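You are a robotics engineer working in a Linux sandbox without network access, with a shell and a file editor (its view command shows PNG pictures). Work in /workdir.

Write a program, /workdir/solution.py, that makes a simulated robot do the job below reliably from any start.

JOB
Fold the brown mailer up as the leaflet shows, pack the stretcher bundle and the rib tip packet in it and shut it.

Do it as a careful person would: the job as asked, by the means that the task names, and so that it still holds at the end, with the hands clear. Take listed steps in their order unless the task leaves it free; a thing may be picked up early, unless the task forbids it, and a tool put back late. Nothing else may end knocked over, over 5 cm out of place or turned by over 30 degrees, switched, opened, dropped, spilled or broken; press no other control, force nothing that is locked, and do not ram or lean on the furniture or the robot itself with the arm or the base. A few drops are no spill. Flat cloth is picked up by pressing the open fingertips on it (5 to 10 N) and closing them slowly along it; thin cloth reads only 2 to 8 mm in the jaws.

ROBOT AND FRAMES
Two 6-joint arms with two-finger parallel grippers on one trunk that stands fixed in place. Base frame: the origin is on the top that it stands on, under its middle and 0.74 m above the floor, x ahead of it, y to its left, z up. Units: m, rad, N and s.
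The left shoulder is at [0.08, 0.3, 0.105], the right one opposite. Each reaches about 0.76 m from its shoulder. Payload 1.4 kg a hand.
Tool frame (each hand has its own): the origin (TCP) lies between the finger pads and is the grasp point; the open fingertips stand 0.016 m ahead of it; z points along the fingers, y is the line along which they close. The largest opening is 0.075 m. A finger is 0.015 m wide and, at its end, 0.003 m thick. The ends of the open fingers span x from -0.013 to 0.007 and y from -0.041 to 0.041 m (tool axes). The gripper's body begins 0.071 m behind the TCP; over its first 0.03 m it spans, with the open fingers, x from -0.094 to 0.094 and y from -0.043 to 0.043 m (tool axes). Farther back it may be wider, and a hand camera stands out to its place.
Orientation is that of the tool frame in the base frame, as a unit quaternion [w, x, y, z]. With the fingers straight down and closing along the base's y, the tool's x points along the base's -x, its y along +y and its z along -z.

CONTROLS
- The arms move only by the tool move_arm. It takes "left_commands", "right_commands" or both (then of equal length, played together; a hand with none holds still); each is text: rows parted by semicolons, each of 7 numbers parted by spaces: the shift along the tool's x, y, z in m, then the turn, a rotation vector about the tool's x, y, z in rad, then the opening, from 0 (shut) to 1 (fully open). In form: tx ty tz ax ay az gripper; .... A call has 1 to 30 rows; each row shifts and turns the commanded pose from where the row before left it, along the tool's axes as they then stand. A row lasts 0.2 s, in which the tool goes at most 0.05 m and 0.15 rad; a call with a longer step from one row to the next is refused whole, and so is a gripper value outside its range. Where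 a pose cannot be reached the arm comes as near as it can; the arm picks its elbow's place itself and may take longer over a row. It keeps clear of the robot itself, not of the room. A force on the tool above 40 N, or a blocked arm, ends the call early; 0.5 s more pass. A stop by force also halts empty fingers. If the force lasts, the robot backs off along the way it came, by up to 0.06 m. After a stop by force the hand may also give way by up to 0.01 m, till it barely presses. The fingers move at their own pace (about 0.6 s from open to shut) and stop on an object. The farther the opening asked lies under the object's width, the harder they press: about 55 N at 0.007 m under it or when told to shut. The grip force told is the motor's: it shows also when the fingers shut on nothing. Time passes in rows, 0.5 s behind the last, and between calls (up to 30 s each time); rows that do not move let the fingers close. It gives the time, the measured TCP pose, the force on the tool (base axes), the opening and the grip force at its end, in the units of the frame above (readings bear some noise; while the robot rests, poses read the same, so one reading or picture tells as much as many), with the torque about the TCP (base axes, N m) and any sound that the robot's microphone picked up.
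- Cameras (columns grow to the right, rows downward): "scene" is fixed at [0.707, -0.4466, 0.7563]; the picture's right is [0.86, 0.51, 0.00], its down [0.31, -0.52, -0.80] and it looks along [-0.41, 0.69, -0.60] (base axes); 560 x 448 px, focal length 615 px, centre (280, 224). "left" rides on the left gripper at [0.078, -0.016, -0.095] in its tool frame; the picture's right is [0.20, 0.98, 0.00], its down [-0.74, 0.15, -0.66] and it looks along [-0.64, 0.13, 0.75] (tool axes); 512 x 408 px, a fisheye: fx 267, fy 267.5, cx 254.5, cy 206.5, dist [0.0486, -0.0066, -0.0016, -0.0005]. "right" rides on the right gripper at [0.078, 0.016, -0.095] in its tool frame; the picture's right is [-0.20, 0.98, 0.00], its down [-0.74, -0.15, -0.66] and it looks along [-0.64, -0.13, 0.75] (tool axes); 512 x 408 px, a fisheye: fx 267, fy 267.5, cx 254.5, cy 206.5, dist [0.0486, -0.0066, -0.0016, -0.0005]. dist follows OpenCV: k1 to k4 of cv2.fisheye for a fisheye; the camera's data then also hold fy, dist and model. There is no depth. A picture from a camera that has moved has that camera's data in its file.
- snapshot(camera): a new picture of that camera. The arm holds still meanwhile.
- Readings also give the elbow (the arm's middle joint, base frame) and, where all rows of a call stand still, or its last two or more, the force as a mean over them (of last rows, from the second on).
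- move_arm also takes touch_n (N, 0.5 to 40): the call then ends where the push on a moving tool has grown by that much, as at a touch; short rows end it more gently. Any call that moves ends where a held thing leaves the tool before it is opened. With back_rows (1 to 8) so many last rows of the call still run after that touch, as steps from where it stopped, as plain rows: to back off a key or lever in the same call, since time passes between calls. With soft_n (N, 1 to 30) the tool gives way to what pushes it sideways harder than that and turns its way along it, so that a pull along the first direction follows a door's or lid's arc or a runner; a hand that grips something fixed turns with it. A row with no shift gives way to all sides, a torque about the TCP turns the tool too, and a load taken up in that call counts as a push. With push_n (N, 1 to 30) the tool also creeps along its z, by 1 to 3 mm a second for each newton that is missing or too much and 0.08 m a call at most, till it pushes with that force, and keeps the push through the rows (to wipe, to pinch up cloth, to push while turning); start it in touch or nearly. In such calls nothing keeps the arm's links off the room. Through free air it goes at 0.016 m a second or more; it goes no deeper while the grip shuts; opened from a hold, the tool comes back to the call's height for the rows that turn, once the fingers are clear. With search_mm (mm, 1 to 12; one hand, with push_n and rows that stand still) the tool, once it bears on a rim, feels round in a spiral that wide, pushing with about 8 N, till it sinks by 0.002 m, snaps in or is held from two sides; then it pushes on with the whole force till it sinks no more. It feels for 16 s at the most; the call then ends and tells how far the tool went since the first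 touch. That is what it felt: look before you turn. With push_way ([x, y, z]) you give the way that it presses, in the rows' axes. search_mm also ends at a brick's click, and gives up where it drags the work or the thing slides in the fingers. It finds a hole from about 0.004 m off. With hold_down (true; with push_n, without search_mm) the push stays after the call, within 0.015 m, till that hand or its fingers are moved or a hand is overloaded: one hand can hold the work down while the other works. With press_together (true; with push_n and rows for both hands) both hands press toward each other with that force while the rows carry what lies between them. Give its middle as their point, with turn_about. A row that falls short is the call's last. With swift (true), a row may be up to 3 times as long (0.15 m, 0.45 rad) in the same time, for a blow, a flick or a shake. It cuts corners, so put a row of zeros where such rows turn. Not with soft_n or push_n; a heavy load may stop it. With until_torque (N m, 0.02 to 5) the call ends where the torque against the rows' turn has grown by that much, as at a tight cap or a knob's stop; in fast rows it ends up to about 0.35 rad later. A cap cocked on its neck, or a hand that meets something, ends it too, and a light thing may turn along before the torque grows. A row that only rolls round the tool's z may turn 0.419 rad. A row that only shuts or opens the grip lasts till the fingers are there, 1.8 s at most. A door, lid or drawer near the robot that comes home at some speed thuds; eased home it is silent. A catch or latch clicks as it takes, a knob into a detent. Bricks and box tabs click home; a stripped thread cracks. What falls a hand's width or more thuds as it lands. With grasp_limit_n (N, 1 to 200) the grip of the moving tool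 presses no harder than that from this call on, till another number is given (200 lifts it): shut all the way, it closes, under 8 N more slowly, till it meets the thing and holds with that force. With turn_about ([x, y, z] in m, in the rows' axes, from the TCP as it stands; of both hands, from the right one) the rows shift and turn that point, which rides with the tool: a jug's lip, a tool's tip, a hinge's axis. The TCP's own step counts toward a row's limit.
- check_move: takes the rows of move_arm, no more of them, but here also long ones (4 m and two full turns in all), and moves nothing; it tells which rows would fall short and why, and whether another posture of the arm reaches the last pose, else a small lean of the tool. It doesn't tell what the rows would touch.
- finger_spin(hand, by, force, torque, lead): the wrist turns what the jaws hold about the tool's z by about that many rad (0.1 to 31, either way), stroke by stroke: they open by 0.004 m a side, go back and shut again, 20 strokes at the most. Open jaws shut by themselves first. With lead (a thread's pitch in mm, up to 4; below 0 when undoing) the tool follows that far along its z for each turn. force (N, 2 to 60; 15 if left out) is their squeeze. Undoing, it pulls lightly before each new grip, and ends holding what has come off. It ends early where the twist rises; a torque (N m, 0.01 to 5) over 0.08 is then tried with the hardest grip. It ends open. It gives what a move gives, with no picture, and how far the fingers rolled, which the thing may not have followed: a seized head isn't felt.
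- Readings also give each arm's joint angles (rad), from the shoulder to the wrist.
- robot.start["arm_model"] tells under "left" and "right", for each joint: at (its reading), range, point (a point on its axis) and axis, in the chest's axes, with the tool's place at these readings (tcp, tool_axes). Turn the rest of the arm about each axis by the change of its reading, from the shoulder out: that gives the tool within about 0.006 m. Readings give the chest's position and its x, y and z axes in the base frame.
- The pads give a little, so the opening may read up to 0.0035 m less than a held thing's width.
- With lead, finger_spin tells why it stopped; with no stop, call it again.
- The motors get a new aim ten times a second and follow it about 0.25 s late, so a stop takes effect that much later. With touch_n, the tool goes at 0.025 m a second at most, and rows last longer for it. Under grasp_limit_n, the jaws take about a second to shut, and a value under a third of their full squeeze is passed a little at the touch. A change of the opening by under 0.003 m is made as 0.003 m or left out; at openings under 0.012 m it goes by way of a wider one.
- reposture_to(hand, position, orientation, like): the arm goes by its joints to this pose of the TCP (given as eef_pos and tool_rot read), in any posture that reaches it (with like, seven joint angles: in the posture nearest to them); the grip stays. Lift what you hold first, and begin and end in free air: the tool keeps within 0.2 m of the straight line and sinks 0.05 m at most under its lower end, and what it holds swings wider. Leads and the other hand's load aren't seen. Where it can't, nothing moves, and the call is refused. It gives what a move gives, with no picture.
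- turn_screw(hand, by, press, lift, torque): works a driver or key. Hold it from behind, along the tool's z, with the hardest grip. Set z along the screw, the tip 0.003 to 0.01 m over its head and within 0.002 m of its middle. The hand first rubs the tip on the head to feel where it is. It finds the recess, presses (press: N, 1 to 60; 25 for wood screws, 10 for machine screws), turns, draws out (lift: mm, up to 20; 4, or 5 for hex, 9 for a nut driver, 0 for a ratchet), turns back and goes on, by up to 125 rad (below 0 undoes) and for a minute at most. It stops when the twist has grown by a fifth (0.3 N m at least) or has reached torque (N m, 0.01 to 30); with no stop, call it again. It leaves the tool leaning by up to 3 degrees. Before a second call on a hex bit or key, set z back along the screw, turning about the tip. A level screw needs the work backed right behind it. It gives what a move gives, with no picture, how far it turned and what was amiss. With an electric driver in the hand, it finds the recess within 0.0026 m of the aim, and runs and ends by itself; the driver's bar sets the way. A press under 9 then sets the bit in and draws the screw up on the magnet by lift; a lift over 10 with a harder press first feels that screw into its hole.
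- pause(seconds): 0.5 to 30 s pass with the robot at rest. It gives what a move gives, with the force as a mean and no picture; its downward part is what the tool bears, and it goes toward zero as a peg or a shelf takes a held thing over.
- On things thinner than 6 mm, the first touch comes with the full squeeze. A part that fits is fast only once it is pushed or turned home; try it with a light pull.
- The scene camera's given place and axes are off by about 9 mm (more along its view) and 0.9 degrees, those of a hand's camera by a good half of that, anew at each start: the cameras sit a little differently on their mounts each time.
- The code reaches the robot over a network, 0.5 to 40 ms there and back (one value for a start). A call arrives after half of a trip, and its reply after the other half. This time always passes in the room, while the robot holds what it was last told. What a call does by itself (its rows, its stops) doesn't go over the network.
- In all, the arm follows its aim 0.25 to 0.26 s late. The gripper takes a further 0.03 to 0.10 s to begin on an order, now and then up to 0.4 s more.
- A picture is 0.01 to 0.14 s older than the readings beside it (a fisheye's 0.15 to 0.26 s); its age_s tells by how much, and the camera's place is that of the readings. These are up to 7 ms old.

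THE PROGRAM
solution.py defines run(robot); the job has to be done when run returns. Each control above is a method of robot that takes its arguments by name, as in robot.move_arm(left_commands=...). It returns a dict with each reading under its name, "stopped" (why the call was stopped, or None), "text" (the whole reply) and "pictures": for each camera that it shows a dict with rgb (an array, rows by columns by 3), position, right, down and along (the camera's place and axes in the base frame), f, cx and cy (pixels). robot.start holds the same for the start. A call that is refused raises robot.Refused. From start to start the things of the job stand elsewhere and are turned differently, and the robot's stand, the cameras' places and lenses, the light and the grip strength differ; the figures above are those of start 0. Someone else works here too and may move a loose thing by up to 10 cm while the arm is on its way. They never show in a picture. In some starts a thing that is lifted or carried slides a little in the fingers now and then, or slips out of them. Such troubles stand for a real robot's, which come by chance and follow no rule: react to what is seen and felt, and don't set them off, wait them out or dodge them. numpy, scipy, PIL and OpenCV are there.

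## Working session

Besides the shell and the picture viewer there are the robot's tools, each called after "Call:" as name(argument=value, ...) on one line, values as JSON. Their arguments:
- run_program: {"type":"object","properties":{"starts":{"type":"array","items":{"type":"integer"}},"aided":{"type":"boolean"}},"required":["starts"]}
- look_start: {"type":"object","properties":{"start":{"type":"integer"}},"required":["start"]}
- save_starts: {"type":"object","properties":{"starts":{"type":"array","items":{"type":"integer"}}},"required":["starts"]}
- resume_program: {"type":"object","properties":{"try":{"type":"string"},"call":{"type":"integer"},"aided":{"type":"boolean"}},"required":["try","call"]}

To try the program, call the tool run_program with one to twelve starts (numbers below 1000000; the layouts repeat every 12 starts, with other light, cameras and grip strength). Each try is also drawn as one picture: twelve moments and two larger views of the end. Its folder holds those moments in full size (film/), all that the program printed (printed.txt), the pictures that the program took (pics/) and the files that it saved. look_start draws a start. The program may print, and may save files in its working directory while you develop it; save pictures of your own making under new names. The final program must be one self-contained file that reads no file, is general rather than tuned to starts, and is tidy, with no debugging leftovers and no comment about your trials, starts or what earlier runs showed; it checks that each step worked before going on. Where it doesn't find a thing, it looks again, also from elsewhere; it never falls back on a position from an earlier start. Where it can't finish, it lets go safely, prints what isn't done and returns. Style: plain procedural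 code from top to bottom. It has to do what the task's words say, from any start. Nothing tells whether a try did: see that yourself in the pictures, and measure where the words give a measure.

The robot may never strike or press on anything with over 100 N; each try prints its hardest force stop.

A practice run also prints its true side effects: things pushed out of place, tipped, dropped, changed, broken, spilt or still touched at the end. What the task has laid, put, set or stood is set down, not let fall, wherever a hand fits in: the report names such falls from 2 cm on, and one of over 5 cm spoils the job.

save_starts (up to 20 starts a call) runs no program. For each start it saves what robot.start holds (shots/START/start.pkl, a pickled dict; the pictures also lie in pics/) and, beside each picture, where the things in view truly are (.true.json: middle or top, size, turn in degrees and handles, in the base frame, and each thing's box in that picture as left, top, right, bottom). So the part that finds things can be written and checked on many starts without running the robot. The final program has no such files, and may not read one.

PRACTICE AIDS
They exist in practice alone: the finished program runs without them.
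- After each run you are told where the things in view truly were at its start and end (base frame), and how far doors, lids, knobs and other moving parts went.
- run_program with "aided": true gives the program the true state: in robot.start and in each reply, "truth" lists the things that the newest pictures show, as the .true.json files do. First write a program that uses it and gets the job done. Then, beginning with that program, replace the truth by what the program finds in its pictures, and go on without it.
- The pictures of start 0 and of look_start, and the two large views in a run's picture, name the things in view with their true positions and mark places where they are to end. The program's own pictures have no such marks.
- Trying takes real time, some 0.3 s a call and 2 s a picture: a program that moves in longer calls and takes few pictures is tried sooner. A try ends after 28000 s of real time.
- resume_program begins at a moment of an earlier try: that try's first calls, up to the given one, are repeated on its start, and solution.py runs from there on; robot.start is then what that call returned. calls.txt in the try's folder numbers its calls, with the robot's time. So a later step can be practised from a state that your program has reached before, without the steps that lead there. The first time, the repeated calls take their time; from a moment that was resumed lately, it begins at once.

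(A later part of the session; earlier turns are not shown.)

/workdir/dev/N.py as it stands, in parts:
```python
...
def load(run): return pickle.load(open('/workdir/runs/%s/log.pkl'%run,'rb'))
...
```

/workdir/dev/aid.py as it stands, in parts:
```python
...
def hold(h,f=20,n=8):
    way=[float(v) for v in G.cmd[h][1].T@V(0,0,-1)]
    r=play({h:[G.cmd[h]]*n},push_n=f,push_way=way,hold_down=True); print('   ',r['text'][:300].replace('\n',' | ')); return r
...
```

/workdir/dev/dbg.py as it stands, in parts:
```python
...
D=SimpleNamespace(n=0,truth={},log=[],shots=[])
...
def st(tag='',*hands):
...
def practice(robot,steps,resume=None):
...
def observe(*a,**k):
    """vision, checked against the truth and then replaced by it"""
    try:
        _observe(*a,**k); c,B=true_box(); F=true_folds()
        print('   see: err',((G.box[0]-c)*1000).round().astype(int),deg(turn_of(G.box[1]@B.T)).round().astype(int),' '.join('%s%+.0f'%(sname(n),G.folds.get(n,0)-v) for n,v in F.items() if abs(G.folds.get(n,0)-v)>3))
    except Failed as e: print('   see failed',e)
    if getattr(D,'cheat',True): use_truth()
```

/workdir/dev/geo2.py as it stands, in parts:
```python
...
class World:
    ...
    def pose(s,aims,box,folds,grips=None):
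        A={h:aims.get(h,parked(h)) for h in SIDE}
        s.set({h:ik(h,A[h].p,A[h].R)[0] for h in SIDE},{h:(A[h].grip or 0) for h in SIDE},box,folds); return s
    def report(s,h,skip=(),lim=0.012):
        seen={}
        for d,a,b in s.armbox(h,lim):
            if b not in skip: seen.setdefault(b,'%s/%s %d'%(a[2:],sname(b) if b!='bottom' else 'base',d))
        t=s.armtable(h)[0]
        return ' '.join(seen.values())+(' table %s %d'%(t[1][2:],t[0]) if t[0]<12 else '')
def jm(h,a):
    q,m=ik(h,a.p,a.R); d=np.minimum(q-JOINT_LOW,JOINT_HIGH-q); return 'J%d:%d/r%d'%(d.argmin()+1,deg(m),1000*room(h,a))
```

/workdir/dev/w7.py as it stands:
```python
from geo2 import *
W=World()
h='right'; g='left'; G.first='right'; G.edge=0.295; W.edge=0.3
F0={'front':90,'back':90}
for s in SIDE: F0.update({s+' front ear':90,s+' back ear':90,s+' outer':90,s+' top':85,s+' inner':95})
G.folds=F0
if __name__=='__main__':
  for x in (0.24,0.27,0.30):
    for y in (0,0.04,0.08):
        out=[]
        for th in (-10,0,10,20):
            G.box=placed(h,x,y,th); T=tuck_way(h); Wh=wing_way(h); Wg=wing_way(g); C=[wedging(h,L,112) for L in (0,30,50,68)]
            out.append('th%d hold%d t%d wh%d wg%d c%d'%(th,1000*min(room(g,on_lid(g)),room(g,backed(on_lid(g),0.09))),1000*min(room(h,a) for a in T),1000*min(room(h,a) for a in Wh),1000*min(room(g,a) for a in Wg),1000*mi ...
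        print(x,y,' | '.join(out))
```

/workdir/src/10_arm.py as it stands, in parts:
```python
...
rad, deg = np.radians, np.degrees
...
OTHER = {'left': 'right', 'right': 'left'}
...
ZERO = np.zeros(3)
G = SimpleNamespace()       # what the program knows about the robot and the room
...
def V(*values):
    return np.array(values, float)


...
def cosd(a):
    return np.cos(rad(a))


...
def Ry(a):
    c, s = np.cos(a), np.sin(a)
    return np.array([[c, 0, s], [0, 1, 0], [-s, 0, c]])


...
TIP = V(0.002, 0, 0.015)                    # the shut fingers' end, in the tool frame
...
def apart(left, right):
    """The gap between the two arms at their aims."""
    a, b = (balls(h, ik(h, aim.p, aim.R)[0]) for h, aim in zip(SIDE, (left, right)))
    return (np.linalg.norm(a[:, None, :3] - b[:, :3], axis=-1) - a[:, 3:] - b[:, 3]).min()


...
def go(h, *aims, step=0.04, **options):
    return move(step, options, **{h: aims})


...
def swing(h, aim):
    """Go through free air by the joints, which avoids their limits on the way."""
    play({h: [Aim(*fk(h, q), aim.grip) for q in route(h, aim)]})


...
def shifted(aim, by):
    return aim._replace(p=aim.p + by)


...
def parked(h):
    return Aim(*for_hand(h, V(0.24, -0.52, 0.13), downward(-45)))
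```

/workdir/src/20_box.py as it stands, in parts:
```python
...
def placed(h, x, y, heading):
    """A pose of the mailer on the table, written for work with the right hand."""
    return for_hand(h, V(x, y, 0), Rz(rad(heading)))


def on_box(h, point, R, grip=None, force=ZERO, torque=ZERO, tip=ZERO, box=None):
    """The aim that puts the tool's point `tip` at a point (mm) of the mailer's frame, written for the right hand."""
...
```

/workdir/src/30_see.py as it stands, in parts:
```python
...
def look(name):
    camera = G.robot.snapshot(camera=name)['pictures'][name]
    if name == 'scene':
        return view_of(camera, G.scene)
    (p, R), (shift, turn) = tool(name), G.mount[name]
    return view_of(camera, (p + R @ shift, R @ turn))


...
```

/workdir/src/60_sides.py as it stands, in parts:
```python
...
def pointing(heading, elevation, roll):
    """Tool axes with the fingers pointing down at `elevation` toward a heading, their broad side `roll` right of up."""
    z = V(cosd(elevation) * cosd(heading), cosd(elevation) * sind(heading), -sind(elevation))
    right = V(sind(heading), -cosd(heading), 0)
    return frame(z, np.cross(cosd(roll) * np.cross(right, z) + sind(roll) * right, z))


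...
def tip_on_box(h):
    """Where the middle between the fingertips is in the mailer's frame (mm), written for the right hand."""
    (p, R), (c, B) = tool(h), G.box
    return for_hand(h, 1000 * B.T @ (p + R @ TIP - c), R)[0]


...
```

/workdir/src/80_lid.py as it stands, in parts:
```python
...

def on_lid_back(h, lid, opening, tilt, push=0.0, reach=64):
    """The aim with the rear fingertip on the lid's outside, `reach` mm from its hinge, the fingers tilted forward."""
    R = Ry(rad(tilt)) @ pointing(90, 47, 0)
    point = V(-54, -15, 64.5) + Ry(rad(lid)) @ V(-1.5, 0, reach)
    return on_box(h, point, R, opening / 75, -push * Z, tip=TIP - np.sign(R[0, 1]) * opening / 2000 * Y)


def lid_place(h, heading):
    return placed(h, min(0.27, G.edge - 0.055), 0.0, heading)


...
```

Call:
resume_program(try="052_start5", call=310, aided=true)

```text
start 5: the program ran to its end; ended at 684 s after 31 calls; force stops 0; side effects: spares box lid is still touched; picture: runs/055_start5/film.png
truly, at the start (base frame, m): brown mailer middle [0.166, 0.118, 0.002], turned 87.0 degrees; stretcher bundle middle [0.071, 0.634, 0.018], turned 77.0 degrees; brown mailer inside top [0.162, 0.118, 0.003], turned 87.0 degrees; rib tip packet middle [0.034, 0.496, 0.019], turned -12.0 degrees; brown mailer right front ear middle [0.258, 0.234, 0.002], turned to -0.0 degrees (shut 90.0, open 0.0); brown mailer right inner wall middle [0.178, 0.319, 0.002], turned to 0.0 degrees (shut 90.0, open 0.0); brown mailer right wall top middle [0.176, 0.285, 0.002], turned to 0.0 degrees (shut 90.0, open 0.0); brown mailer right outer wall middle [0.174, 0.25, 0.002], turned to -0.0 degrees (shut 90.0, open 0.0); brown mailer front wall middle [0.251, 0.113, 0.002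], turned to 0.0 degrees (shut 90.0, open 0.0); brown mailer right back ear middle [0.09, 0.244, 0.002], turned to 0.0 degrees (shut 90.0, open 0.0); brown mailer left inner wall middle [0.154, -0.084, 0.002], turned to 0.0 degrees (shut 90.0, open 0.0); brown mailer left front ear middle [0.243, -0.008, 0.002], turned to -0.0 degrees (shut 90.0, open 0.0); brown mailer left wall top middle [0.156, -0.049, 0.002], turned to 0.0 degrees (shut 90.0, open 0.0); brown mailer back wall middle [0.081, 0.123, 0.002], turned to -0.0 degrees (shut 90.0, open 0.0); brown mailer left outer wall middle [0.158, -0.015, 0.002], turned to -0.0 degrees (shut 90.0, open 0.0); brown mailer right lid wing middle [0.004, 0.24, 0.002], turned to 0.0 degrees (shut 90.0, open 0.0)
truly, at the end (base frame, m): brown mailer middle [0.267, -0.003, 0.002], turned 76.0 degrees; stretcher bundle middle [0.071, 0.634, 0.018], turned 77.0 degrees; rib tip packet middle [0.034, 0.496, 0.019], turned -12.0 degrees; brown mailer tuck flap middle [0.312, -0.014, 0.078], turned to 106.1 degrees (shut 90.0, open 0.0); brown mailer lid middle [0.263, -0.002, 0.085], turned to 65.5 degrees (shut 90.0, open 0.0); brown mailer left lid wing middle [0.25, -0.091, 0.064], turned to 88.5 degrees (shut 90.0, open 0.0); brown mailer left wall top middle [0.243, -0.097, 0.065], turned to 81.4 degrees (shut 90.0, open 0.0); brown mailer front wall middle [0.319, -0.016, 0.033], turned to 90.6 degrees (shut 90.0, open 0.0); brown mailer left inner wall middle [0.244, -0.094, 0.035], turned to 97.9 degrees (shut 90.0, open 0.0); brown mailer left outer wall middle [0.242, -0.101, 0.033], turned to 89.6 degrees (shut 90.0, open 0.0); brown mailer back wall middle [0.215, 0.01, 0.033], turned to 91.2 degrees (shut 90.0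, open 0.0); brown mailer right wall top middle [0.291, 0.092, 0.064], turned to 91.7 degrees (shut 90.0, open 0.0); brown mailer right outer wall middle [0.292, 0.095, 0.033], turned to 89.6 degrees (shut 90.0, open 0.0); goods board middle [0.059, 0.59, 0.005], turned -15.0 degrees
truly, parts that move: brown mailer right front ear turns from 90 (shut) to 0 (open) degrees: -0 at the start, -0 to -0 on the way, -0 at the end; brown mailer right inner wall turns from 90 (shut) to 0 (open) degrees: 0 at the start, 0 to 87.7 on the way, 87.7 at the end; brown mailer right wall top turns from 90 (shut) to 0 (open) degrees: 0 at the start, 0 to 91.8 on the way, 91.7 at the end; brown mailer right outer wall turns from 90 (shut) to 0 (open) degrees: -0 at the start, -0 to 89.6 on the way, 89.6 at the end; brown mailer front wall turns from 90 (shut) to 0 (open) degrees: 0 at the start, 0 to 91.2 on the way, 90.6 at the end; brown mailer right back ear turns from 90 (shut) to 0 (open) degrees: 0 at the start, 0 to 0 on the way, 0 at the end; brown mailer left inner wall turns from 90 (shut) to 0 (open) degrees: 0 at the start, 0 to 97.9 on the way, 97.9 at the end; brown mailer left front ear turns from 90 (shut) to 0 (open) degrees: -0 at the start, -0 to -0 on the way, -0 at the end
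313 front taken box 253,-6,0 th 19 |fw=91 bw=90 lt=72 Llw=88 Rlw=88 | l tip [52 41 36] err [ 2 -3  4] 1deg w2.4
   see: err [1 3 0] [0 0 1] 
   see: err [2 1 0] [0 0 1] 
320 == place done box 242,-4,0 th -13 |fw=91? bw=90? lt=72? Llw=88 Rlw=88
322 on box 241,-3,0 th -13 |fw=91 bw=90 lt=84 Llw=88 Rlw=88 | r tip [-31 -15 164] err [2 1 4] 1deg w57.7
323 wedge 50 box 240,-5,0 th -13 |fw=91 bw=90 l=5 lt=128 Llw=88 Rlw=88 | r tip [-34 -22 131] err [-2 -7 -9] 3deg w49.7
324 wedge 38 box 241,-6,0 th -13 |fw=91 bw=90 l=3 lt=142 Llw=88 Rlw=88 | r tip [-35 -23 125] err [  1 -10 -12] 3deg w37.8
325 wedge 24 box 246,-7,4 th -12 pitch -3 roll -0 |fw=91 bw=90 lt=158 Llw=88 Rlw=88 | r tip [-42 -23 118] err [ -1 -11 -13] 3deg w23.8
326 wedge 0 box 250,-8,7 th -11 pitch -6 roll 0 |fw=91 bw=90 l=4 lt=172 Llw=88 Rlw=88 | r tip [-44 -24 116] err [  3 -12 -12] 4deg w9.1
326 == pinch done box 250,-8,7 th -11 pitch -6 roll 0 |fw=91 bw=90 l=4 lt=172 Llw=88 Rlw=88
327 lid 30 box 247,-6,0 th -13 |fw=91 bw=91 l=27 lt=172 Llw=88 Rlw=88 | r tip [-23 -25 106] err [  2 -10 -12] 3deg w9.1
328 lid 50 box 247,-3,0 th -14 |fw=91 bw=91 l=46 lt=172 Llw=88 Rlw=88 | r tip [-10 -25  93] err [ -2  -7 -11] 3deg w9.1
329 lid 68 box 249,-1,0 th -14 |fw=91 bw=91 l=65 lt=172 Llw=88 Rlw=88 | r tip [ -4 -26  77] err [-4 -6 -9] 3deg w9.1
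332 open 22 box 253,0,0 th -14 |fw=91 bw=91 l=64 lt=172? Llw=88 Rlw=88 | r tip [ -1 -26  73] err [-3 -5 -7] 3deg w22.7
333 open 36 box 253,-1,0 th -14 |fw=91 bw=91 l=64 lt=172? Llw=88 Rlw=88 | r tip [  6 -25  72] err [-4 -4 -5] 3deg w36.4
334 open 50 box 253,-1,0 th -14 |fw=91 bw=91 l=64 lt=172? Llw=88 Rlw=88 | r tip [ 13 -25  76] err [-7 -5 -5] 4deg w49.0
335 open 70 box 253,-2,0 th -14 |fw=91 bw=91 l=64 lt=172? Llw=88 Rlw=88 | r tip [ 14 -27  76] err [-16  -8  -9] 6deg w70.0
336 down box 253,-2,0 th -14 |fw=91 bw=91 l=72 lt=172? Llw=89 Rlw=89 | r tip [ 15 -28  71] err [-19  -9  -6] 5deg w70.3
337 down box 253,-2,0 th -14 |fw=91 bw=91 l=76 lt=172? Llw=89 Rlw=89 | r tip [ 16 -26  68] err [-19  -7   2] 5deg w70.7
338 press box 253,-2,0 th -14 |fw=91 bw=91 l=79 lt=172? Llw=89 Rlw=89 | r tip [ 14 -29  62] err [-20  -9  -4] 7deg w71.1
340 off box 256,0,0 th -14 |fw=91 bw=91 l=66 lt=106 Llw=89? Rlw=88 | r tip [ 27 -21  85] err [-2  0 -3] 2deg w70.0
341 == close done box 256,0,0 th -14 |fw=91 bw=91 l=66 lt=106 Llw=89? Rlw=88
```

```bash
cd /workdir
cat > dev/x1.py <<'E'
def home():
    h='right'
    go(h,on_lid_back(h,60,72,0,0),shifted(on_lid_back(h,60,72,0,0),0.04*Z),step=0.008); st('off',h)
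    G.reply=G.robot.pause(seconds=2); observe({'lid':20}); st('rest',h)
    def top(L,push=0): return on_box(h,V(-54,0,64.5)+Ry(rad(L))@V(-1.5,0,88),pointing(90,70,0),0.0,-push*Z,tip=TIP)
    go(h,shifted(top(60),0.03*Z),step=0.02)
    for L,p in ((65,0),(75,3),(85,5),(90,6),(90,12),(90,20)):
        go(h,top(L,p),step=0.006); st('top %d %d'%(L,p),h)
    go(h,top(90),top(75),top(55),step=0.008); st('off',h)
    swing(h,parked(h)); G.reply=G.robot.pause(seconds=10); look('scene'); st('end')
def run(robot): practice(robot,[home],'055_start5/s341')
D.quiet=['right','left']
E
dev/mk dev/x1.py
```

```text
(no output)
```

Call:
resume_program(try="055_start5", call=341, aided=true)

```text
start 5: the program ran to its end; ended at 714 s after 14 calls; force stops 0; side effects: none; picture: runs/056_start5/film.png
truly, at the start (base frame, m): brown mailer middle [0.166, 0.118, 0.002], turned 87.0 degrees; stretcher bundle middle [0.071, 0.634, 0.018], turned 77.0 degrees; brown mailer inside top [0.162, 0.118, 0.003], turned 87.0 degrees; rib tip packet middle [0.034, 0.496, 0.019], turned -12.0 degrees; brown mailer right front ear middle [0.258, 0.234, 0.002], turned to -0.0 degrees (shut 90.0, open 0.0); brown mailer right inner wall middle [0.178, 0.319, 0.002], turned to 0.0 degrees (shut 90.0, open 0.0); brown mailer right wall top middle [0.176, 0.285, 0.002], turned to 0.0 degrees (shut 90.0, open 0.0); brown mailer right outer wall middle [0.174, 0.25, 0.002], turned to -0.0 degrees (shut 90.0, open 0.0); brown mailer front wall middle [0.251, 0.113, 0.002], turned to 0.0 degrees (shut 90.0, open 0.0); brown mailer right back ear middle [0.09, 0.244, 0.002], turned to 0.0 degrees (shut 90.0, open 0.0); brown mailer left inner wall middle [0.154, -0.084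, 0.002], turned to 0.0 degrees (shut 90.0, open 0.0); brown mailer left front ear middle [0.243, -0.008, 0.002], turned to -0.0 degrees (shut 90.0, open 0.0); brown mailer left wall top middle [0.156, -0.049, 0.002], turned to 0.0 degrees (shut 90.0, open 0.0); brown mailer back wall middle [0.081, 0.123, 0.002], turned to -0.0 degrees (shut 90.0, open 0.0); brown mailer left outer wall middle [0.158, -0.015, 0.002], turned to -0.0 degrees (shut 90.0, open 0.0); brown mailer right lid wing middle [0.004, 0.24, 0.002], turned to 0.0 degrees (shut 90.0, open 0.0)
truly, at the end (base frame, m): brown mailer middle [0.206, 0.013, 0.002], turned 66.0 degrees; stretcher bundle middle [0.071, 0.634, 0.018], turned 77.0 degrees; rib tip packet middle [0.034, 0.496, 0.019], turned -12.0 degrees; goods board middle [0.059, 0.59, 0.005], turned -15.0 degrees; brown mailer right wall top middle [0.245, 0.102, 0.064], turned to 91.5 degrees (shut 90.0, open 0.0); brown mailer right outer wall middle [0.247, 0.105, 0.033], turned to 89.6 degrees (shut 90.0, open 0.0); brown mailer right lid wing middle [0.243, 0.095, 0.085], turned to 88.4 degrees (shut 90.0, open 0.0); brown mailer right inner wall middle [0.244, 0.099, 0.033], turned to 87.9 degrees (shut 90.0, open 0.0)
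truly, parts that move: brown mailer right front ear turns from 90 (shut) to 0 (open) degrees: -0 at the start, -0 to -0 on the way, -0 at the end; brown mailer right inner wall turns from 90 (shut) to 0 (open) degrees: 0 at the start, 0 to 87.9 on the way, 87.9 at the end; brown mailer right wall top turns from 90 (shut) to 0 (open) degrees: 0 at the start, 0 to 91.8 on the way, 91.5 at the end; brown mailer right outer wall turns from 90 (shut) to 0 (open) degrees: -0 at the start, -0 to 89.6 on the way, 89.6 at the end; brown mailer front wall turns from 90 (shut) to 0 (open) degrees: 0 at the start, 0 to 91.2 on the way, 90.8 at the end; brown mailer right back ear turns from 90 (shut) to 0 (open) degrees: 0 at the start, 0 to 0 on the way, 0 at the end; brown mailer left inner wall turns from 90 (shut) to 0 (open) degrees: 0 at the start, 0 to 0 on the way, 0 at the end; brown mailer left front ear turns from 90 (shut) to 0 (open) degrees: -0 at the start, -0 to -0 on the way, -0 at the end
342 off box 258,-1,0 th -13 |fw=90 bw=91? l=44 lt=104 Llw=89? Rlw=88 | r tip [ 21 -23 132] err [-1 -1 -6] 1deg w70.0
   see: err [-1  2  0] [0 0 1] l-27 lt-32
344 rest box 258,-1,0 th -13 |fw=90 bw=91 l=44 lt=104 Llw=88 Rlw=88 | r tip [ 21 -23 132] err [-1 -1 -6] 1deg w70.0
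346 top 65 0 box 244,9,0 th -13 |fw=89 bw=91 l=58 lt=102 Llw=88 Rlw=88 | r tip [ 41  -5 117] err [ 0  1 14] 2deg w0.0
347 top 75 3 box 244,9,2 th -13 pitch 2 roll -1 |fw=86 bw=90 l=59 lt=97 Llw=88 Rlw=88 | r tip [ 41  -6 115] err [-3  1 26] 3deg w0.0
348 top 85 5 box 248,9,18 th -14 pitch 20 roll -5 |fw=84 bw=89 l=61 lt=94 Llw=88 Rlw=88 | r tip [ 37  -3 113] err [11  8 44] 10deg w0.0
349 top 90 6 box 252,9,26 th -15 pitch 29 roll -7 |fw=84 bw=89 l=61 lt=94 Llw=88 Rlw=88 | r tip [ 36  -3 112] err [18 10 55] 13deg w0.0
350 top 90 12 box 255,10,30 th -17 pitch 34 roll -8 |fw=84 bw=89 l=61 lt=94 Llw=88 Rlw=88 | r tip [ 35  -4 111] err [22 12 58] 15deg w0.0
351 top 90 20 box 198,15,0 th -24 |fw=91 bw=91 l=52 lt=85 Llw=89 Rlw=88 | r tip [ 96 -22  18] err [  1 -36 -48] 11deg w0.0
352 off box 195,16,0 th -24 |fw=91 bw=91 l=45 lt=90 Llw=88 Rlw=88 | r tip [ 81  11 109] err [ 0 -2 -8] 1deg w0.0
355 end box 195,16,0 th -24 |fw=91? bw=91? l=45? lt=90? Llw=88 Rlw=88?
355 == home done box 195,16,0 th -24 |fw=91? bw=91? l=45? lt=90? Llw=88 Rlw=88?
```

```bash
cd /workdir
python3 - <<'E'
p='src/80_lid.py'; s=open(p).read()
a=s.index('def on_lid_back'); b=s.index('def lid_place')
s=s[:a]+'''def lid_point(lid, y, reach):
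    """A point on the lid's outside, `reach` mm from its hinge."""
    return V(-54, y, 64.5) + Ry(rad(lid)) @ V(-1.5, 0, reach)


def on_lid_back(h, lid, opening, tilt, push=0.0, reach=66):
    """The aim with the rear fingertip on the lid's outside, the fingers tilted forward."""
    R = Ry(rad(tilt)) @ pointing(90, 47, 0)
    return on_box(h, lid_point(lid, -15, reach), R, opening / 75 * (opening > 8), -push * Z, tip=TIP + opening / 2000 * Y * np.sign(-R[0, 1]))


def on_lid_top(h, lid, push=0.0):
    return on_box(h, lid_point(lid, -45, 86), pointing(90, 62, 0), 0.0, -push * Z, tip=TIP)


'''+s[b:]
s+='''

def pinch_tuck(h):
    """Squeeze the tuck flap flat against the lid. Gives how far from the lid's hinge the fingertips hold."""
    first = shifted(on_lid_back(h, 0, 58, -30, reach=80), -0.004 * G.box[1][:, 0])
    swing(h, shifted(first, 0.04 * Z))
    go(h, first, step=0.015)
    for lid, opening, tilt, push in ((2, 50, -28, 2), (6, 38, -18, 2), (12, 24, -2, 3), (20, 7, 16, 4)):
        go(h, on_lid_back(h, lid, opening, tilt, push), step=0.008)
        st('wedge %d' % opening, h)
    return (tip_on_box(h)[2] - 64.5) / cosd(20)


def shut_lid(h):
    g = OTHER[h]
    reach = pinch_tuck(h)
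    print('reach', reach)
    go(h, *(on_lid_back(h, lid, 7, lid - 4, 5, reach) for lid in (30, 40, 50, 60, 69)), step=0.01)
    st('lowered', h)
    swing(g, shifted(on_lid_top(g, 68), 0.04 * Z))
    go(g, on_lid_top(g, 68), on_lid_top(g, 70, 4), step=0.01)
    st('held', h, g)
    for opening, tilt, lid in ((22, 50, 69), (36, 35, 69), (50, 15, 68), (68, 0, 60)):
        go(h, on_lid_back(h, lid, opening, tilt, 2, reach), step=0.02)
        st('open %d' % opening, h, g)
    go(h, shifted(G.aim[h]._replace(force=ZERO), 0.05 * Z), step=0.02)
    swing(h, parked(h))
    st('alone', g)
    for lid, push in ((80, 5), (90, 6), (90, 12), (90, 20), (90, 27)):
        go(g, on_lid_top(g, lid, push), step=0.006)
        st('top %d %d' % (lid, push), g)
    go(g, on_lid_top(g, 90), on_lid_top(g, 75), step=0.008)
    st('off', g)
    look('scene')
    st('off', g)
'''
open(p,'w').write(s)
E
cat > dev/x1.py <<'E'
def shut(): shut_lid('right')
def run(robot): practice(robot,[shut],'055_start5/s320')
D.quiet=['right','left']
E
dev/mk dev/x1.py; cd dev; cat > w11.py <<'E'
from w7 import *
F=dict(F0); F.update({'left wing':88,'right wing':88})
for x,y in ((0.24,0),(0.27,0),(0.24,0.04)):
    G.box=placed(h,x,y,-13)
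    print([jm(g,a) for a in (shifted(on_lid_top(g,68),0.04*Z),on_lid_top(g,68),on_lid_top(g,90))],[int(1000*apart(on_lid_top(g,68),a)) for a in (on_lid_back(h,69,7,65),on_lid_back(h,69,36,35),on_lid_back(h,60,68,0),shifted(on_lid_back(h,60,68,0),0.05*Z))])
E
python3 w11.py
```

```text
['J4:21/r95', 'J4:31/r135', 'J4:37/r162'] [42, 5, -32, -13]
['J4:19/r85', 'J4:28/r125', 'J4:35/r154'] [42, 5, -32, -13]
['J4:19/r84', 'J4:28/r124', 'J4:35/r139'] [42, 5, -32, -13]
```

```bash
cd /workdir/dev; cat > w11.py <<'E'
from w7 import *
F=dict(F0); F.update({'left wing':88,'right wing':88})
G.box=placed(h,0.24,0,-13)
for yy in (-45,-60):
 for hd,el,ro in ((90,50,0),(90,40,0),(75,45,0),(105,45,0),(90,55,90),(90,55,-90),(90,60,180),(75,55,90),(75,55,-90)):
    def top(lid): return on_box(g, lid_point(lid, yy, 86), pointing(hd, el, ro), 0.0, tip=TIP)
    print(yy,hd,el,ro,[jm(g,a) for a in (shifted(top(68),0.04*Z),top(68),top(90))],[int(1000*apart(top(68),a)) for a in (on_lid_back(h,69,7,65),on_lid_back(h,69,36,35),on_lid_back(h,60,68,0),shifted(on_lid_back(h,60,68,0),0.05*Z))], W.pose({g:top(90)},G.box,dict(F,lid=90,tuck=90)).report(g))
E
python3 w11.py
```

```text
-45 90 50 0 ['J4:29/r129', 'J4:38/r134', 'J4:45/r140'] [46, 23, -6, 6] f0+/l -4
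-45 90 40 0 ['J4:36/r120', 'J5:41/r120', 'J5:41/r127'] [48, 38, 14, 27] f0+/l -4
-45 75 45 0 ['J4:45/r91', 'J3:52/r91', 'J3:47/r98'] [47, 33, 4, 16] f0+/l -4
-45 105 45 0 ['J4:16/r73', 'J4:25/r112', 'J4:32/r141'] [47, 27, 2, 15] f0+/l -4
-45 90 55 90 ['J4:25/r111', 'J4:34/r114', 'J4:41/r120'] [48, 41, 45, 57] f0+/l -2 f0+/lt 6 f0+/fw 9
-45 90 55 -90 ['J6:-32/r-142', 'J6:-32/r-142', 'J6:-33/r-145'] [48, 48, 47, 62] f0-/l -2
-45 90 60 180 ['J6:9/r42', 'J6:9/r42', 'J6:10/r44'] [50, 44, 1, 3] f0+/l -3 f1+/Lwt 10 f0+/Llw 11 f1+/Liw 11
-45 75 55 90 ['J4:35/r118', 'J4:44/r118', 'J4:52/r123'] [48, 49, 46, 62] f0+/l -2 f0-/fw 0 f0+/lt 8
-45 75 55 -90 ['J6:-10/r-45', 'J6:-10/r-45', 'J6:-11/r-48'] [46, 47, 46, 47] f0-/l -2
-60 90 50 0 ['J4:27/r120', 'J4:36/r130', 'J4:43/r137'] [60, 34, 8, 20] f0+/l -4
-60 90 40 0 ['J4:33/r118', 'J5:40/r118', 'J5:40/r126'] [63, 51, 29, 40] f0+/l -4
-60 75 45 0 ['J4:43/r87', 'J3:51/r87', 'J3:47/r94'] [61, 45, 18, 30] f0+/l -4
-60 105 45 0 ['J4:14/r62', 'J4:23/r101', 'J4:29/r130'] [61, 40, 17, 29] f0+/l -4
-60 90 55 90 ['J4:23/r104', 'J4:32/r106', 'J4:39/r111'] [62, 55, 60, 72] f0+/l -2 f0-/lt 0 f0+/fw 9
-60 90 55 -90 ['J6:-36/r-158', 'J6:-36/r-158', 'J6:-36/r-161'] [62, 63, 61, 74] f0-/l -2
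-60 90 60 180 ['J6:13/r57', 'J6:13/r57', 'J6:13/r59'] [65, 53, 15, 17] f0+/l -3 f0-/Low 0 f0+/Lwt 5 f0+/Llw 5 f0+/Liw 6
-60 75 55 90 ['J4:34/r108', 'J4:43/r108', 'J4:50/r113'] [63, 63, 61, 74] f0+/l -2 f0-/lt 0 f0+/fw 10
-60 75 55 -90 ['J6:-13/r-59', 'J6:-13/r-59', 'J6:-14/r-62'] [61, 62, 60, 64] f0-/l -2
```

```bash
cd /workdir && python3 - <<'E'
p='src/80_lid.py'; s=open(p).read()
s=s.replace('''def on_lid_top(h, lid, push=0.0):
    return on_box(h, lid_point(lid, -45, 86), pointing(90, 62, 0), 0.0, -push * Z, tip=TIP)''','''def on_lid_top(h, lid, push=0.0):
    """The aim with the shut fingertips on the lid: out of the other hand's way at first, steeper as it shuts."""
    R = pointing(90, np.interp(lid, (70, 90), (40, 75)), 0)
    return on_box(h, lid_point(lid, -55, 86), R, 0.0, -push * Z, tip=TIP)''')
open(p,'w').write(s)
E
dev/mk dev/x1.py; cd dev; cat > w11.py <<'E'
from w7 import *
for x,y in ((0.24,0),(0.27,0),(0.24,0.04)):
    G.box=placed(h,x,y,-13)
    print([jm(g,a) for a in (shifted(on_lid_top(g,68),0.04*Z),on_lid_top(g,68),on_lid_top(g,90))],[int(1000*apart(on_lid_top(g,68),a)) for a in (on_lid_back(h,69,7,65),on_lid_back(h,69,36,35),on_lid_back(h,60,68,0),shifted(on_lid_back(h,60,68,0),0.05*Z))])
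E
python3 w11.py
```

```text
['J4:34/r119', 'J5:41/r119', 'J4:28/r126'] [58, 47, 24, 36]
['J4:30/r135', 'J4:40/r148', 'J4:26/r117'] [58, 47, 24, 36]
['J4:25/r110', 'J4:34/r110', 'J4:28/r125'] [58, 47, 24, 36]
```

Call:
resume_program(try="055_start5", call=320, aided=true)

```text
start 5: the program ran to its end; ended at 707 s after 22 calls; force stops 0; side effects: spares box lid is still touched; picture: runs/057_start5/film.png
truly, at the start (base frame, m): brown mailer middle [0.166, 0.118, 0.002], turned 87.0 degrees; stretcher bundle middle [0.071, 0.634, 0.018], turned 77.0 degrees; brown mailer inside top [0.162, 0.118, 0.003], turned 87.0 degrees; rib tip packet middle [0.034, 0.496, 0.019], turned -12.0 degrees; brown mailer right front ear middle [0.258, 0.234, 0.002], turned to -0.0 degrees (shut 90.0, open 0.0); brown mailer right inner wall middle [0.178, 0.319, 0.002], turned to 0.0 degrees (shut 90.0, open 0.0); brown mailer right wall top middle [0.176, 0.285, 0.002], turned to 0.0 degrees (shut 90.0, open 0.0); brown mailer right outer wall middle [0.174, 0.25, 0.002], turned to -0.0 degrees (shut 90.0, open 0.0); brown mailer front wall middle [0.251, 0.113, 0.002], turned to 0.0 degrees (shut 90.0, open 0.0); brown mailer right back ear middle [0.09, 0.244, 0.002], turned to 0.0 degrees (shut 90.0, open 0.0); brown mailer left inner wall middle [0.154, -0.084, 0.002], turned to 0.0 degrees (shut 90.0, open 0.0); brown mailer left front ear middle [0.243, -0.008, 0.002], turned to -0.0 degrees (shut 90.0, open 0.0); brown mailer left wall top middle [0.156, -0.049, 0.002], turned to 0.0 degrees (shut 90.0, open 0.0); brown mailer back wall middle [0.081, 0.123, 0.002], turned to -0.0 degrees (shut 90.0, open 0.0); brown mailer left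 outer wall middle [0.158, -0.015, 0.002], turned to -0.0 degrees (shut 90.0, open 0.0); brown mailer right lid wing middle [0.004, 0.24, 0.002], turned to 0.0 degrees (shut 90.0, open 0.0)
truly, at the end (base frame, m): brown mailer middle [0.262, -0.012, 0.002], turned 66.0 degrees; stretcher bundle middle [0.071, 0.634, 0.018], turned 77.0 degrees; rib tip packet middle [0.034, 0.496, 0.019], turned -12.0 degrees; brown mailer right wall top middle [0.302, 0.077, 0.064], turned to 91.6 degrees (shut 90.0, open 0.0); brown mailer lid middle [0.26, -0.011, 0.081], turned to 71.0 degrees (shut 90.0, open 0.0); brown mailer right outer wall middle [0.303, 0.08, 0.033], turned to 89.6 degrees (shut 90.0, open 0.0); brown mailer tuck flap middle [0.307, -0.032, 0.068], turned to 103.3 degrees (shut 90.0, open 0.0); brown mailer front wall middle [0.312, -0.034, 0.033], turned to 89.5 degrees (shut 90.0, open 0.0); brown mailer left lid wing middle [0.23, -0.096, 0.059], turned to 88.6 degrees (shut 90.0, open 0.0); brown mailer left wall top middle [0.222, -0.102, 0.065], turned to 81.4 degrees (shut 90.0, open 0.0); brown mailer left outer wall middle [0.221, -0.105, 0.033], turned to 89.6 degrees (shut 90.0, open 0.0)
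truly, parts that move: brown mailer right front ear turns from 90 (shut) to 0 (open) degrees: -0 at the start, -0 to -0 on the way, -0 at the end; brown mailer right inner wall turns from 90 (shut) to 0 (open) degrees: 0 at the start, 0 to 87.7 on the way, 87.7 at the end; brown mailer right wall top turns from 90 (shut) to 0 (open) degrees: 0 at the start, 0 to 91.8 on the way, 91.6 at the end; brown mailer right outer wall turns from 90 (shut) to 0 (open) degrees: -0 at the start, -0 to 89.6 on the way, 89.6 at the end; brown mailer front wall turns from 90 (shut) to 0 (open) degrees: 0 at the start, 0 to 91.2 on the way, 89.5 at the end; brown mailer right back ear turns from 90 (shut) to 0 (open) degrees: 0 at the start, 0 to 0 on the way, 0 at the end; brown mailer left inner wall turns from 90 (shut) to 0 (open) degrees: 0 at the start, 0 to 0 on the way, 0 at the end; brown mailer left front ear turns from 90 (shut) to 0 (open) degrees: -0 at the start, -0 to -0 on the way, -0 at the end
323 wedge 50 box 242,-4,0 th -13 |fw=91 bw=90 l=4 lt=109 Llw=88 Rlw=88 | r tip [-32 -14 146] err [-1  1  4] 1deg w49.7
324 wedge 38 box 244,-5,0 th -12 |fw=91 bw=90 l=5 lt=127 Llw=88 Rlw=88 | r tip [-29 -13 139] err [3 1 3] 2deg w37.8
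325 wedge 24 box 258,-10,2 th -12 |fw=91 bw=90 lt=152 Llw=88 Rlw=88 | r tip [-40 -13 131] err [ 4 -1  2] 2deg w24.1
326 wedge 7 box 257,-9,0 th -13 |fw=91 bw=91 l=11 lt=172 Llw=88 Rlw=88 | r tip [-35 -13 127] err [10  0  1] 4deg w7.7
reach 66.80020264939814
327 lowered box 245,-4,0 th -11 |fw=91 bw=91 l=65 lt=172 Llw=88 Rlw=88 | r tip [  8 -16  85] err [ 2  0 -2] 2deg w7.3
329 held box 245,-4,0 th -11 |fw=91 bw=91 l=67 lt=172 Llw=88 Rlw=89 | r tip [  9 -17  82] err [ 3 -1 -4] 2deg w7.3 | l tip [21 58 96] err [-4  4  1] 1deg w0.0
330 open 22 box 244,-4,0 th -19 |fw=91 bw=91 l=67 lt=152 Llw=89 Rlw=89 | r tip [ 16 -15  80] err [ 1 -1 -2] 1deg w20.3 | l tip [13 61 93] err [-6  4 -2] 2deg w0.0
331 open 36 box 243,-3,0 th -21 |fw=91 bw=91 l=68 lt=127 Llw=89 Rlw=89 | r tip [ 24 -15  78] err [ 0 -2 -2] 2deg w34.7 | l tip [12 61 92] err [-6  4 -3] 2deg w0.0
332 open 50 box 246,-4,0 th -21 |fw=90 bw=91 l=66 lt=106 Llw=88 Rlw=88 | r tip [ 27 -15  82] err [-2 -3 -3] 2deg w50.8 | l tip [ 8 61 92] err [-6  4 -3] 2deg w0.0
333 open 68 box 246,-4,0 th -21 |fw=90 bw=91 l=66 lt=106 Llw=88 Rlw=88 | r tip [ 33 -20  89] err [ -2  -8 -10] 3deg w67.9 | l tip [ 8 61 92] err [-6  4 -3] 2deg w0.0
335 alone box 246,-4,0 th -21 |fw=90 bw=91 l=66 lt=106 Llw=88 Rlw=88 | l tip [ 7 60 92] err [-6  4 -4] 2deg w0.0
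336 top 80 5 box 246,-4,0 th -21 |fw=90 bw=91 l=82 lt=103 Llw=89 Rlw=89 | l tip [ 9 59 73] err [-9  1 -8] 2deg w0.0
337 top 90 6 box 246,-4,0 th -21 |fw=90 bw=91 l=92 lt=103 Llw=89 Rlw=89 | l tip [10 58 62] err [-10   1  -5] 2deg w0.0
338 top 90 12 box 246,-4,0 th -21 |fw=90 bw=91 l=92 lt=103 Llw=89 Rlw=89 | l tip [10 60 61] err [-10   2  -5] 2deg w0.0
339 top 90 20 box 246,-4,0 th -21 |fw=90 bw=91 l=92 lt=103 Llw=89 Rlw=89 | l tip [ 9 59 59] err [-10   2  -7] 3deg w0.0
340 top 90 27 box 246,-4,0 th -21 |fw=90 bw=91 l=92 lt=103 Llw=89 Rlw=89 | l tip [ 7 59 58] err [-12   2  -8] 3deg w0.0
341 off box 251,-9,0 th -24 |fw=90 bw=91 l=71 lt=103 Llw=89 Rlw=89 | l tip [ 8 59 86] err [ 1 -1 -2] 0deg w0.0
342 off box 251,-9,0 th -24 |fw=90 bw=91? l=71 lt=103 Llw=89? Rlw=89 | l tip [ 8 59 86] err [ 1 -1 -2] 0deg w0.0
342 == shut done box 251,-9,0 th -24 |fw=90 bw=91? l=71 lt=103 Llw=89? Rlw=89
```

```bash
cd /workdir
python3 - <<'E'
p='src/80_lid.py'; s=open(p).read()
s=s.replace("((2, 50, -28, 2), (6, 38, -18, 2), (12, 24, -2, 3), (20, 7, 16, 4))","((2, 50, -28, 2), (6, 38, -16, 3), (20, 38, 0, 5))")
s=s.replace("on_lid_back(h, lid, 7, lid - 4, 5, reach) for lid in (30, 40, 50, 60, 69)","on_lid_back(h, lid, 38, lid - 20, 5, reach) for lid in (30, 40, 50, 60, 67)")
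s=s.replace("((22, 50, 69), (36, 35, 69), (50, 15, 68), (68, 0, 60))","((42, 30, 68), (50, 15, 68), (68, 0, 60))")
s=s.replace("return (tip_on_box(h)[2] - 64.5) / cosd(20)","return (tip_on_box(h)[2] - 64.5) / cosd(20)")
s=s.replace("((80, 5), (90, 6), (90, 12), (90, 20), (90, 27))","((80, 5), (90, 6), (90, 12), (90, 20))")
s=s.replace("""    go(g, on_lid_top(g, 90), on_lid_top(g, 75), step=0.008)
    st('off', g)
    look('scene')
""","""    go(g, on_lid_top(g, 90), shifted(on_lid_top(g, 90), 0.01 * Z), step=0.008)
    st('off', g)
    go(g, shifted(on_lid_top(g, 90), 0.06 * Z), step=0.008)
    st('off', g)
    G.reply = G.robot.pause(seconds=10)
    look('scene')
""")
open(p,'w').write(s)
E
dev/mk dev/x1.py; python3 - <<'E'
import json
t=json.load(open('/workdir/shots/5/pics/'+sorted(f for f in __import__('os').listdir('/workdir/shots/5/pics') if 'scene.true' in f)[0]))
for x in t['things']:
    if x['name'] in('brown mailer','brown mailer lid','brown mailer tuck flap') or 'goal' in x['name'] or 'inside' in x['name']: print(x)
print([k for k in t])
E
```

```text
{'name': 'brown mailer', 'centre': [0.166, 0.118, 0.002], 'size': [0.201, 0.108, 0.003], 'yaw': 87.0, 'tilt': 0, 'foot_top_z': [0.0, 0.003], 'box': [179, 267, 283, 327]}
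{'name': 'brown mailer inside', 'top': [0.162, 0.118, 0.003], 'size': [0.157, 0.081], 'yaw': 87.0}
['time_s', 'things']
```

Call:
resume_program(try="055_start5", call=320, aided=true)

```text
start 5: the program ran to its end; ended at 707 s after 21 calls; force stops 0; side effects: spares box lid is still touched; spares box flap is still touched; picture: runs/058_start5/film.png
truly, at the start (base frame, m): brown mailer middle [0.166, 0.118, 0.002], turned 87.0 degrees; stretcher bundle middle [0.071, 0.634, 0.018], turned 77.0 degrees; brown mailer inside top [0.162, 0.118, 0.003], turned 87.0 degrees; rib tip packet middle [0.034, 0.496, 0.019], turned -12.0 degrees; brown mailer right front ear middle [0.258, 0.234, 0.002], turned to -0.0 degrees (shut 90.0, open 0.0); brown mailer right inner wall middle [0.178, 0.319, 0.002], turned to 0.0 degrees (shut 90.0, open 0.0); brown mailer right wall top middle [0.176, 0.285, 0.002], turned to 0.0 degrees (shut 90.0, open 0.0); brown mailer right outer wall middle [0.174, 0.25, 0.002], turned to -0.0 degrees (shut 90.0, open 0.0); brown mailer front wall middle [0.251, 0.113, 0.002], turned to 0.0 degrees (shut 90.0, open 0.0); brown mailer right back ear middle [0.09, 0.244, 0.002], turned to 0.0 degrees (shut 90.0, open 0.0); brown mailer left inner wall middle [0.154, -0.084, 0.002], turned to 0.0 degrees (shut 90.0, open 0.0); brown mailer left front ear middle [0.243, -0.008, 0.002], turned to -0.0 degrees (shut 90.0, open 0.0); brown mailer left wall top middle [0.156, -0.049, 0.002], turned to 0.0 degrees (shut 90.0, open 0.0); brown mailer back wall middle [0.081, 0.123, 0.002], turned to -0.0 degrees (shut 90.0, open 0.0); brown mailer left outer wall middle [0.158, -0.015, 0.002], turned to -0.0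 degrees (shut 90.0, open 0.0); brown mailer right lid wing middle [0.004, 0.24, 0.002], turned to 0.0 degrees (shut 90.0, open 0.0)
truly, at the end (base frame, m): brown mailer middle [0.329, -0.096, -0.002], turned 57.0 degrees; stretcher bundle middle [0.071, 0.634, 0.018], turned 77.0 degrees; brown mailer inside top [0.326, -0.094, 0.0], turned 57.0 degrees; rib tip packet middle [0.034, 0.496, 0.019], turned -12.0 degrees; brown mailer tuck flap middle [0.363, -0.104, 0.147], turned to 81.7 degrees (shut 90.0, open 0.0); brown mailer lid middle [0.318, -0.078, 0.112], turned to 22.3 degrees (shut 90.0, open 0.0); brown mailer left lid wing middle [0.285, -0.165, 0.108], turned to 87.9 degrees (shut 90.0, open 0.0); brown mailer left wall top middle [0.285, -0.178, 0.069], turned to 81.4 degrees (shut 90.0, open 0.0); brown mailer right lid wing middle [0.383, -0.015, 0.093], turned to 88.1 degrees (shut 90.0, open 0.0); brown mailer front wall middle [0.378, -0.126, 0.022], turned to 90.6 degrees (shut 90.0, open 0.0); brown mailer left inner wall middle [0.282, -0.175, 0.038], turned to 97.9 degrees (shut 90.0, open 0.0); brown mailer back wall middle [0.289, -0.067, 0.036], turned to 90.5 degrees (shut 90.0, open 0.0); brown mailer left outer wall middle [0.278, -0.181, 0.038], turned to 89.6 degrees (shut 90.0, open 0.0); brown mailer left back ear middle [0.255, -0.161, 0.039], turned to 89.5 degrees (shut 90.0, open 0.0); brown mailer right wall top middle [0.391, -0.015, 0.052], turned to 91.7 degrees (shut 90.0, open 0.0); brown mailer right inner wall middle [0.385, -0.018, 0.022], turned to 87.7 degrees (shut 90.0, open 0.0)
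truly, parts that move: brown mailer right front ear turns from 90 (shut) to 0 (open) degrees: -0 at the start, -0 to -0 on the way, -0 at the end; brown mailer right inner wall turns from 90 (shut) to 0 (open) degrees: 0 at the start, 0 to 87.7 on the way, 87.7 at the end; brown mailer right wall top turns from 90 (shut) to 0 (open) degrees: 0 at the start, 0 to 91.7 on the way, 91.7 at the end; brown mailer right outer wall turns from 90 (shut) to 0 (open) degrees: -0 at the start, -0 to 89.6 on the way, 89.6 at the end; brown mailer front wall turns from 90 (shut) to 0 (open) degrees: 0 at the start, 0 to 91.1 on the way, 90.6 at the end; brown mailer right back ear turns from 90 (shut) to 0 (open) degrees: 0 at the start, 0 to 0 on the way, 0 at the end; brown mailer left inner wall turns from 90 (shut) to 0 (open) degrees: 0 at the start, 0 to 97.9 on the way, 97.9 at the end; brown mailer left front ear turns from 90 (shut) to 0 (open) degrees: -0 at the start, -0 to -0 on the way, -0 at the end
323 wedge 50 box 242,-4,0 th -13 |fw=91 bw=90 l=4 lt=109 Llw=88 Rlw=88 | r tip [-31 -14 146] err [0 1 4] 1deg w49.7
324 wedge 38 box 245,-5,0 th -12 |fw=91 bw=90 l=4 lt=130 Llw=88 Rlw=88 | r tip [-31 -15 136] err [ 3 -1  1] 2deg w37.8
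325 wedge 38 box 245,-5,0 th -12 |fw=91 bw=91 l=9 lt=140 Llw=88 Rlw=88 | r tip [-22 -18 122] err [-5 -3 -5] 1deg w37.8
reach 61.32215109149557
326 lowered box 257,-8,0 th -13 |fw=91 bw=91 l=45 lt=140 Llw=88 Rlw=88 | r tip [ -8 -19  77] err [-7 -5  1] 1deg w38.8
328 held box 257,-9,0 th -16 |fw=91 bw=91 l=48 lt=140 Llw=88 Rlw=88 | r tip [ -7 -20  74] err [-6 -6 -2] 2deg w39.2 | l tip [ -5  51 107] err [-12  -6  11] 4deg w0.0
329 open 42 box 266,-12,0 th -22 |fw=91 bw=91 l=39 lt=140 Llw=88 Rlw=88 | r tip [-10 -18  81] err [-7 -5  2] 4deg w42.3 | l tip [-21  52 104] err [-12  -4   8] 3deg w0.0
330 open 50 box 278,-17,0 th -25 |fw=91 bw=91 l=28 lt=136 Llw=88 Rlw=88 | r tip [-15 -18  84] err [-5 -5  2] 4deg w49.0 | l tip [-37  55  97] err [-13   0   1] 3deg w0.0
331 open 68 box 281,-21,0 th -27 |fw=91 bw=91 l=21 lt=118 Llw=88 Rlw=88 | r tip [ -9 -16  92] err [-1 -7 -4] 4deg w68.9 | l tip [-43  58  94] err [-12   0  -1] 3deg w0.0
  ! 333 stopped stopped in row 4 (right hand): the held thing left the tool; the commanded pose is now the measured one
333 alone box 318,-93,0 th -34 pitch 7 roll -5 |fw=91 bw=91 l=22 lt=82 Llw=88 Rlw=88 | l tip [-127   88   85] err [-9  2 -4] 2deg w0.0
334 top 80 5 box 318,-93,0 th -34 pitch 7 roll -5 |fw=91 bw=91 l=22 lt=82 Llw=88 Rlw=88 | l tip [-125   91   72] err [-12   2  -4] 2deg w0.0
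335 top 90 6 box 318,-93,0 th -34 pitch 7 roll -5 |fw=91 bw=91 l=22 lt=82 Llw=88 Rlw=88 | l tip [-119   89   57] err [-9 -1 -4] 2deg w0.0
336 top 90 12 box 318,-93,0 th -34 pitch 7 roll -5 |fw=91 bw=91 l=22 lt=82 Llw=88 Rlw=88 | l tip [-121   91   49] err [-11   0 -12] 4deg w0.0
337 top 90 20 box 318,-93,0 th -34 pitch 7 roll -5 |fw=91 bw=91 l=22 lt=82 Llw=88 Rlw=88 | l tip [-132   95   32] err [-21   4 -29] 8deg w0.0
338 off box 318,-93,0 th -34 pitch 7 roll -5 |fw=91 bw=90 l=22 lt=82 Llw=88 Rlw=88 | l tip [-113   87   74] err [-3 -2  3] 1deg w0.0
339 off box 318,-93,0 th -34 pitch 7 roll -5 |fw=91 bw=90 l=22 lt=82 Llw=88 Rlw=88 | l tip [-119   83  125] err [-2 -2  5] 1deg w0.0
341 off box 318,-93,0 th -34 pitch 7 roll -5 |fw=91 bw=90 l=22 lt=82 Llw=88 Rlw=88 | l tip [-119   82  126] err [-3 -3  6] 1deg w0.0
341 == shut done box 318,-93,0 th -34 pitch 7 roll -5 |fw=91 bw=90 l=22 lt=82 Llw=88 Rlw=88
```

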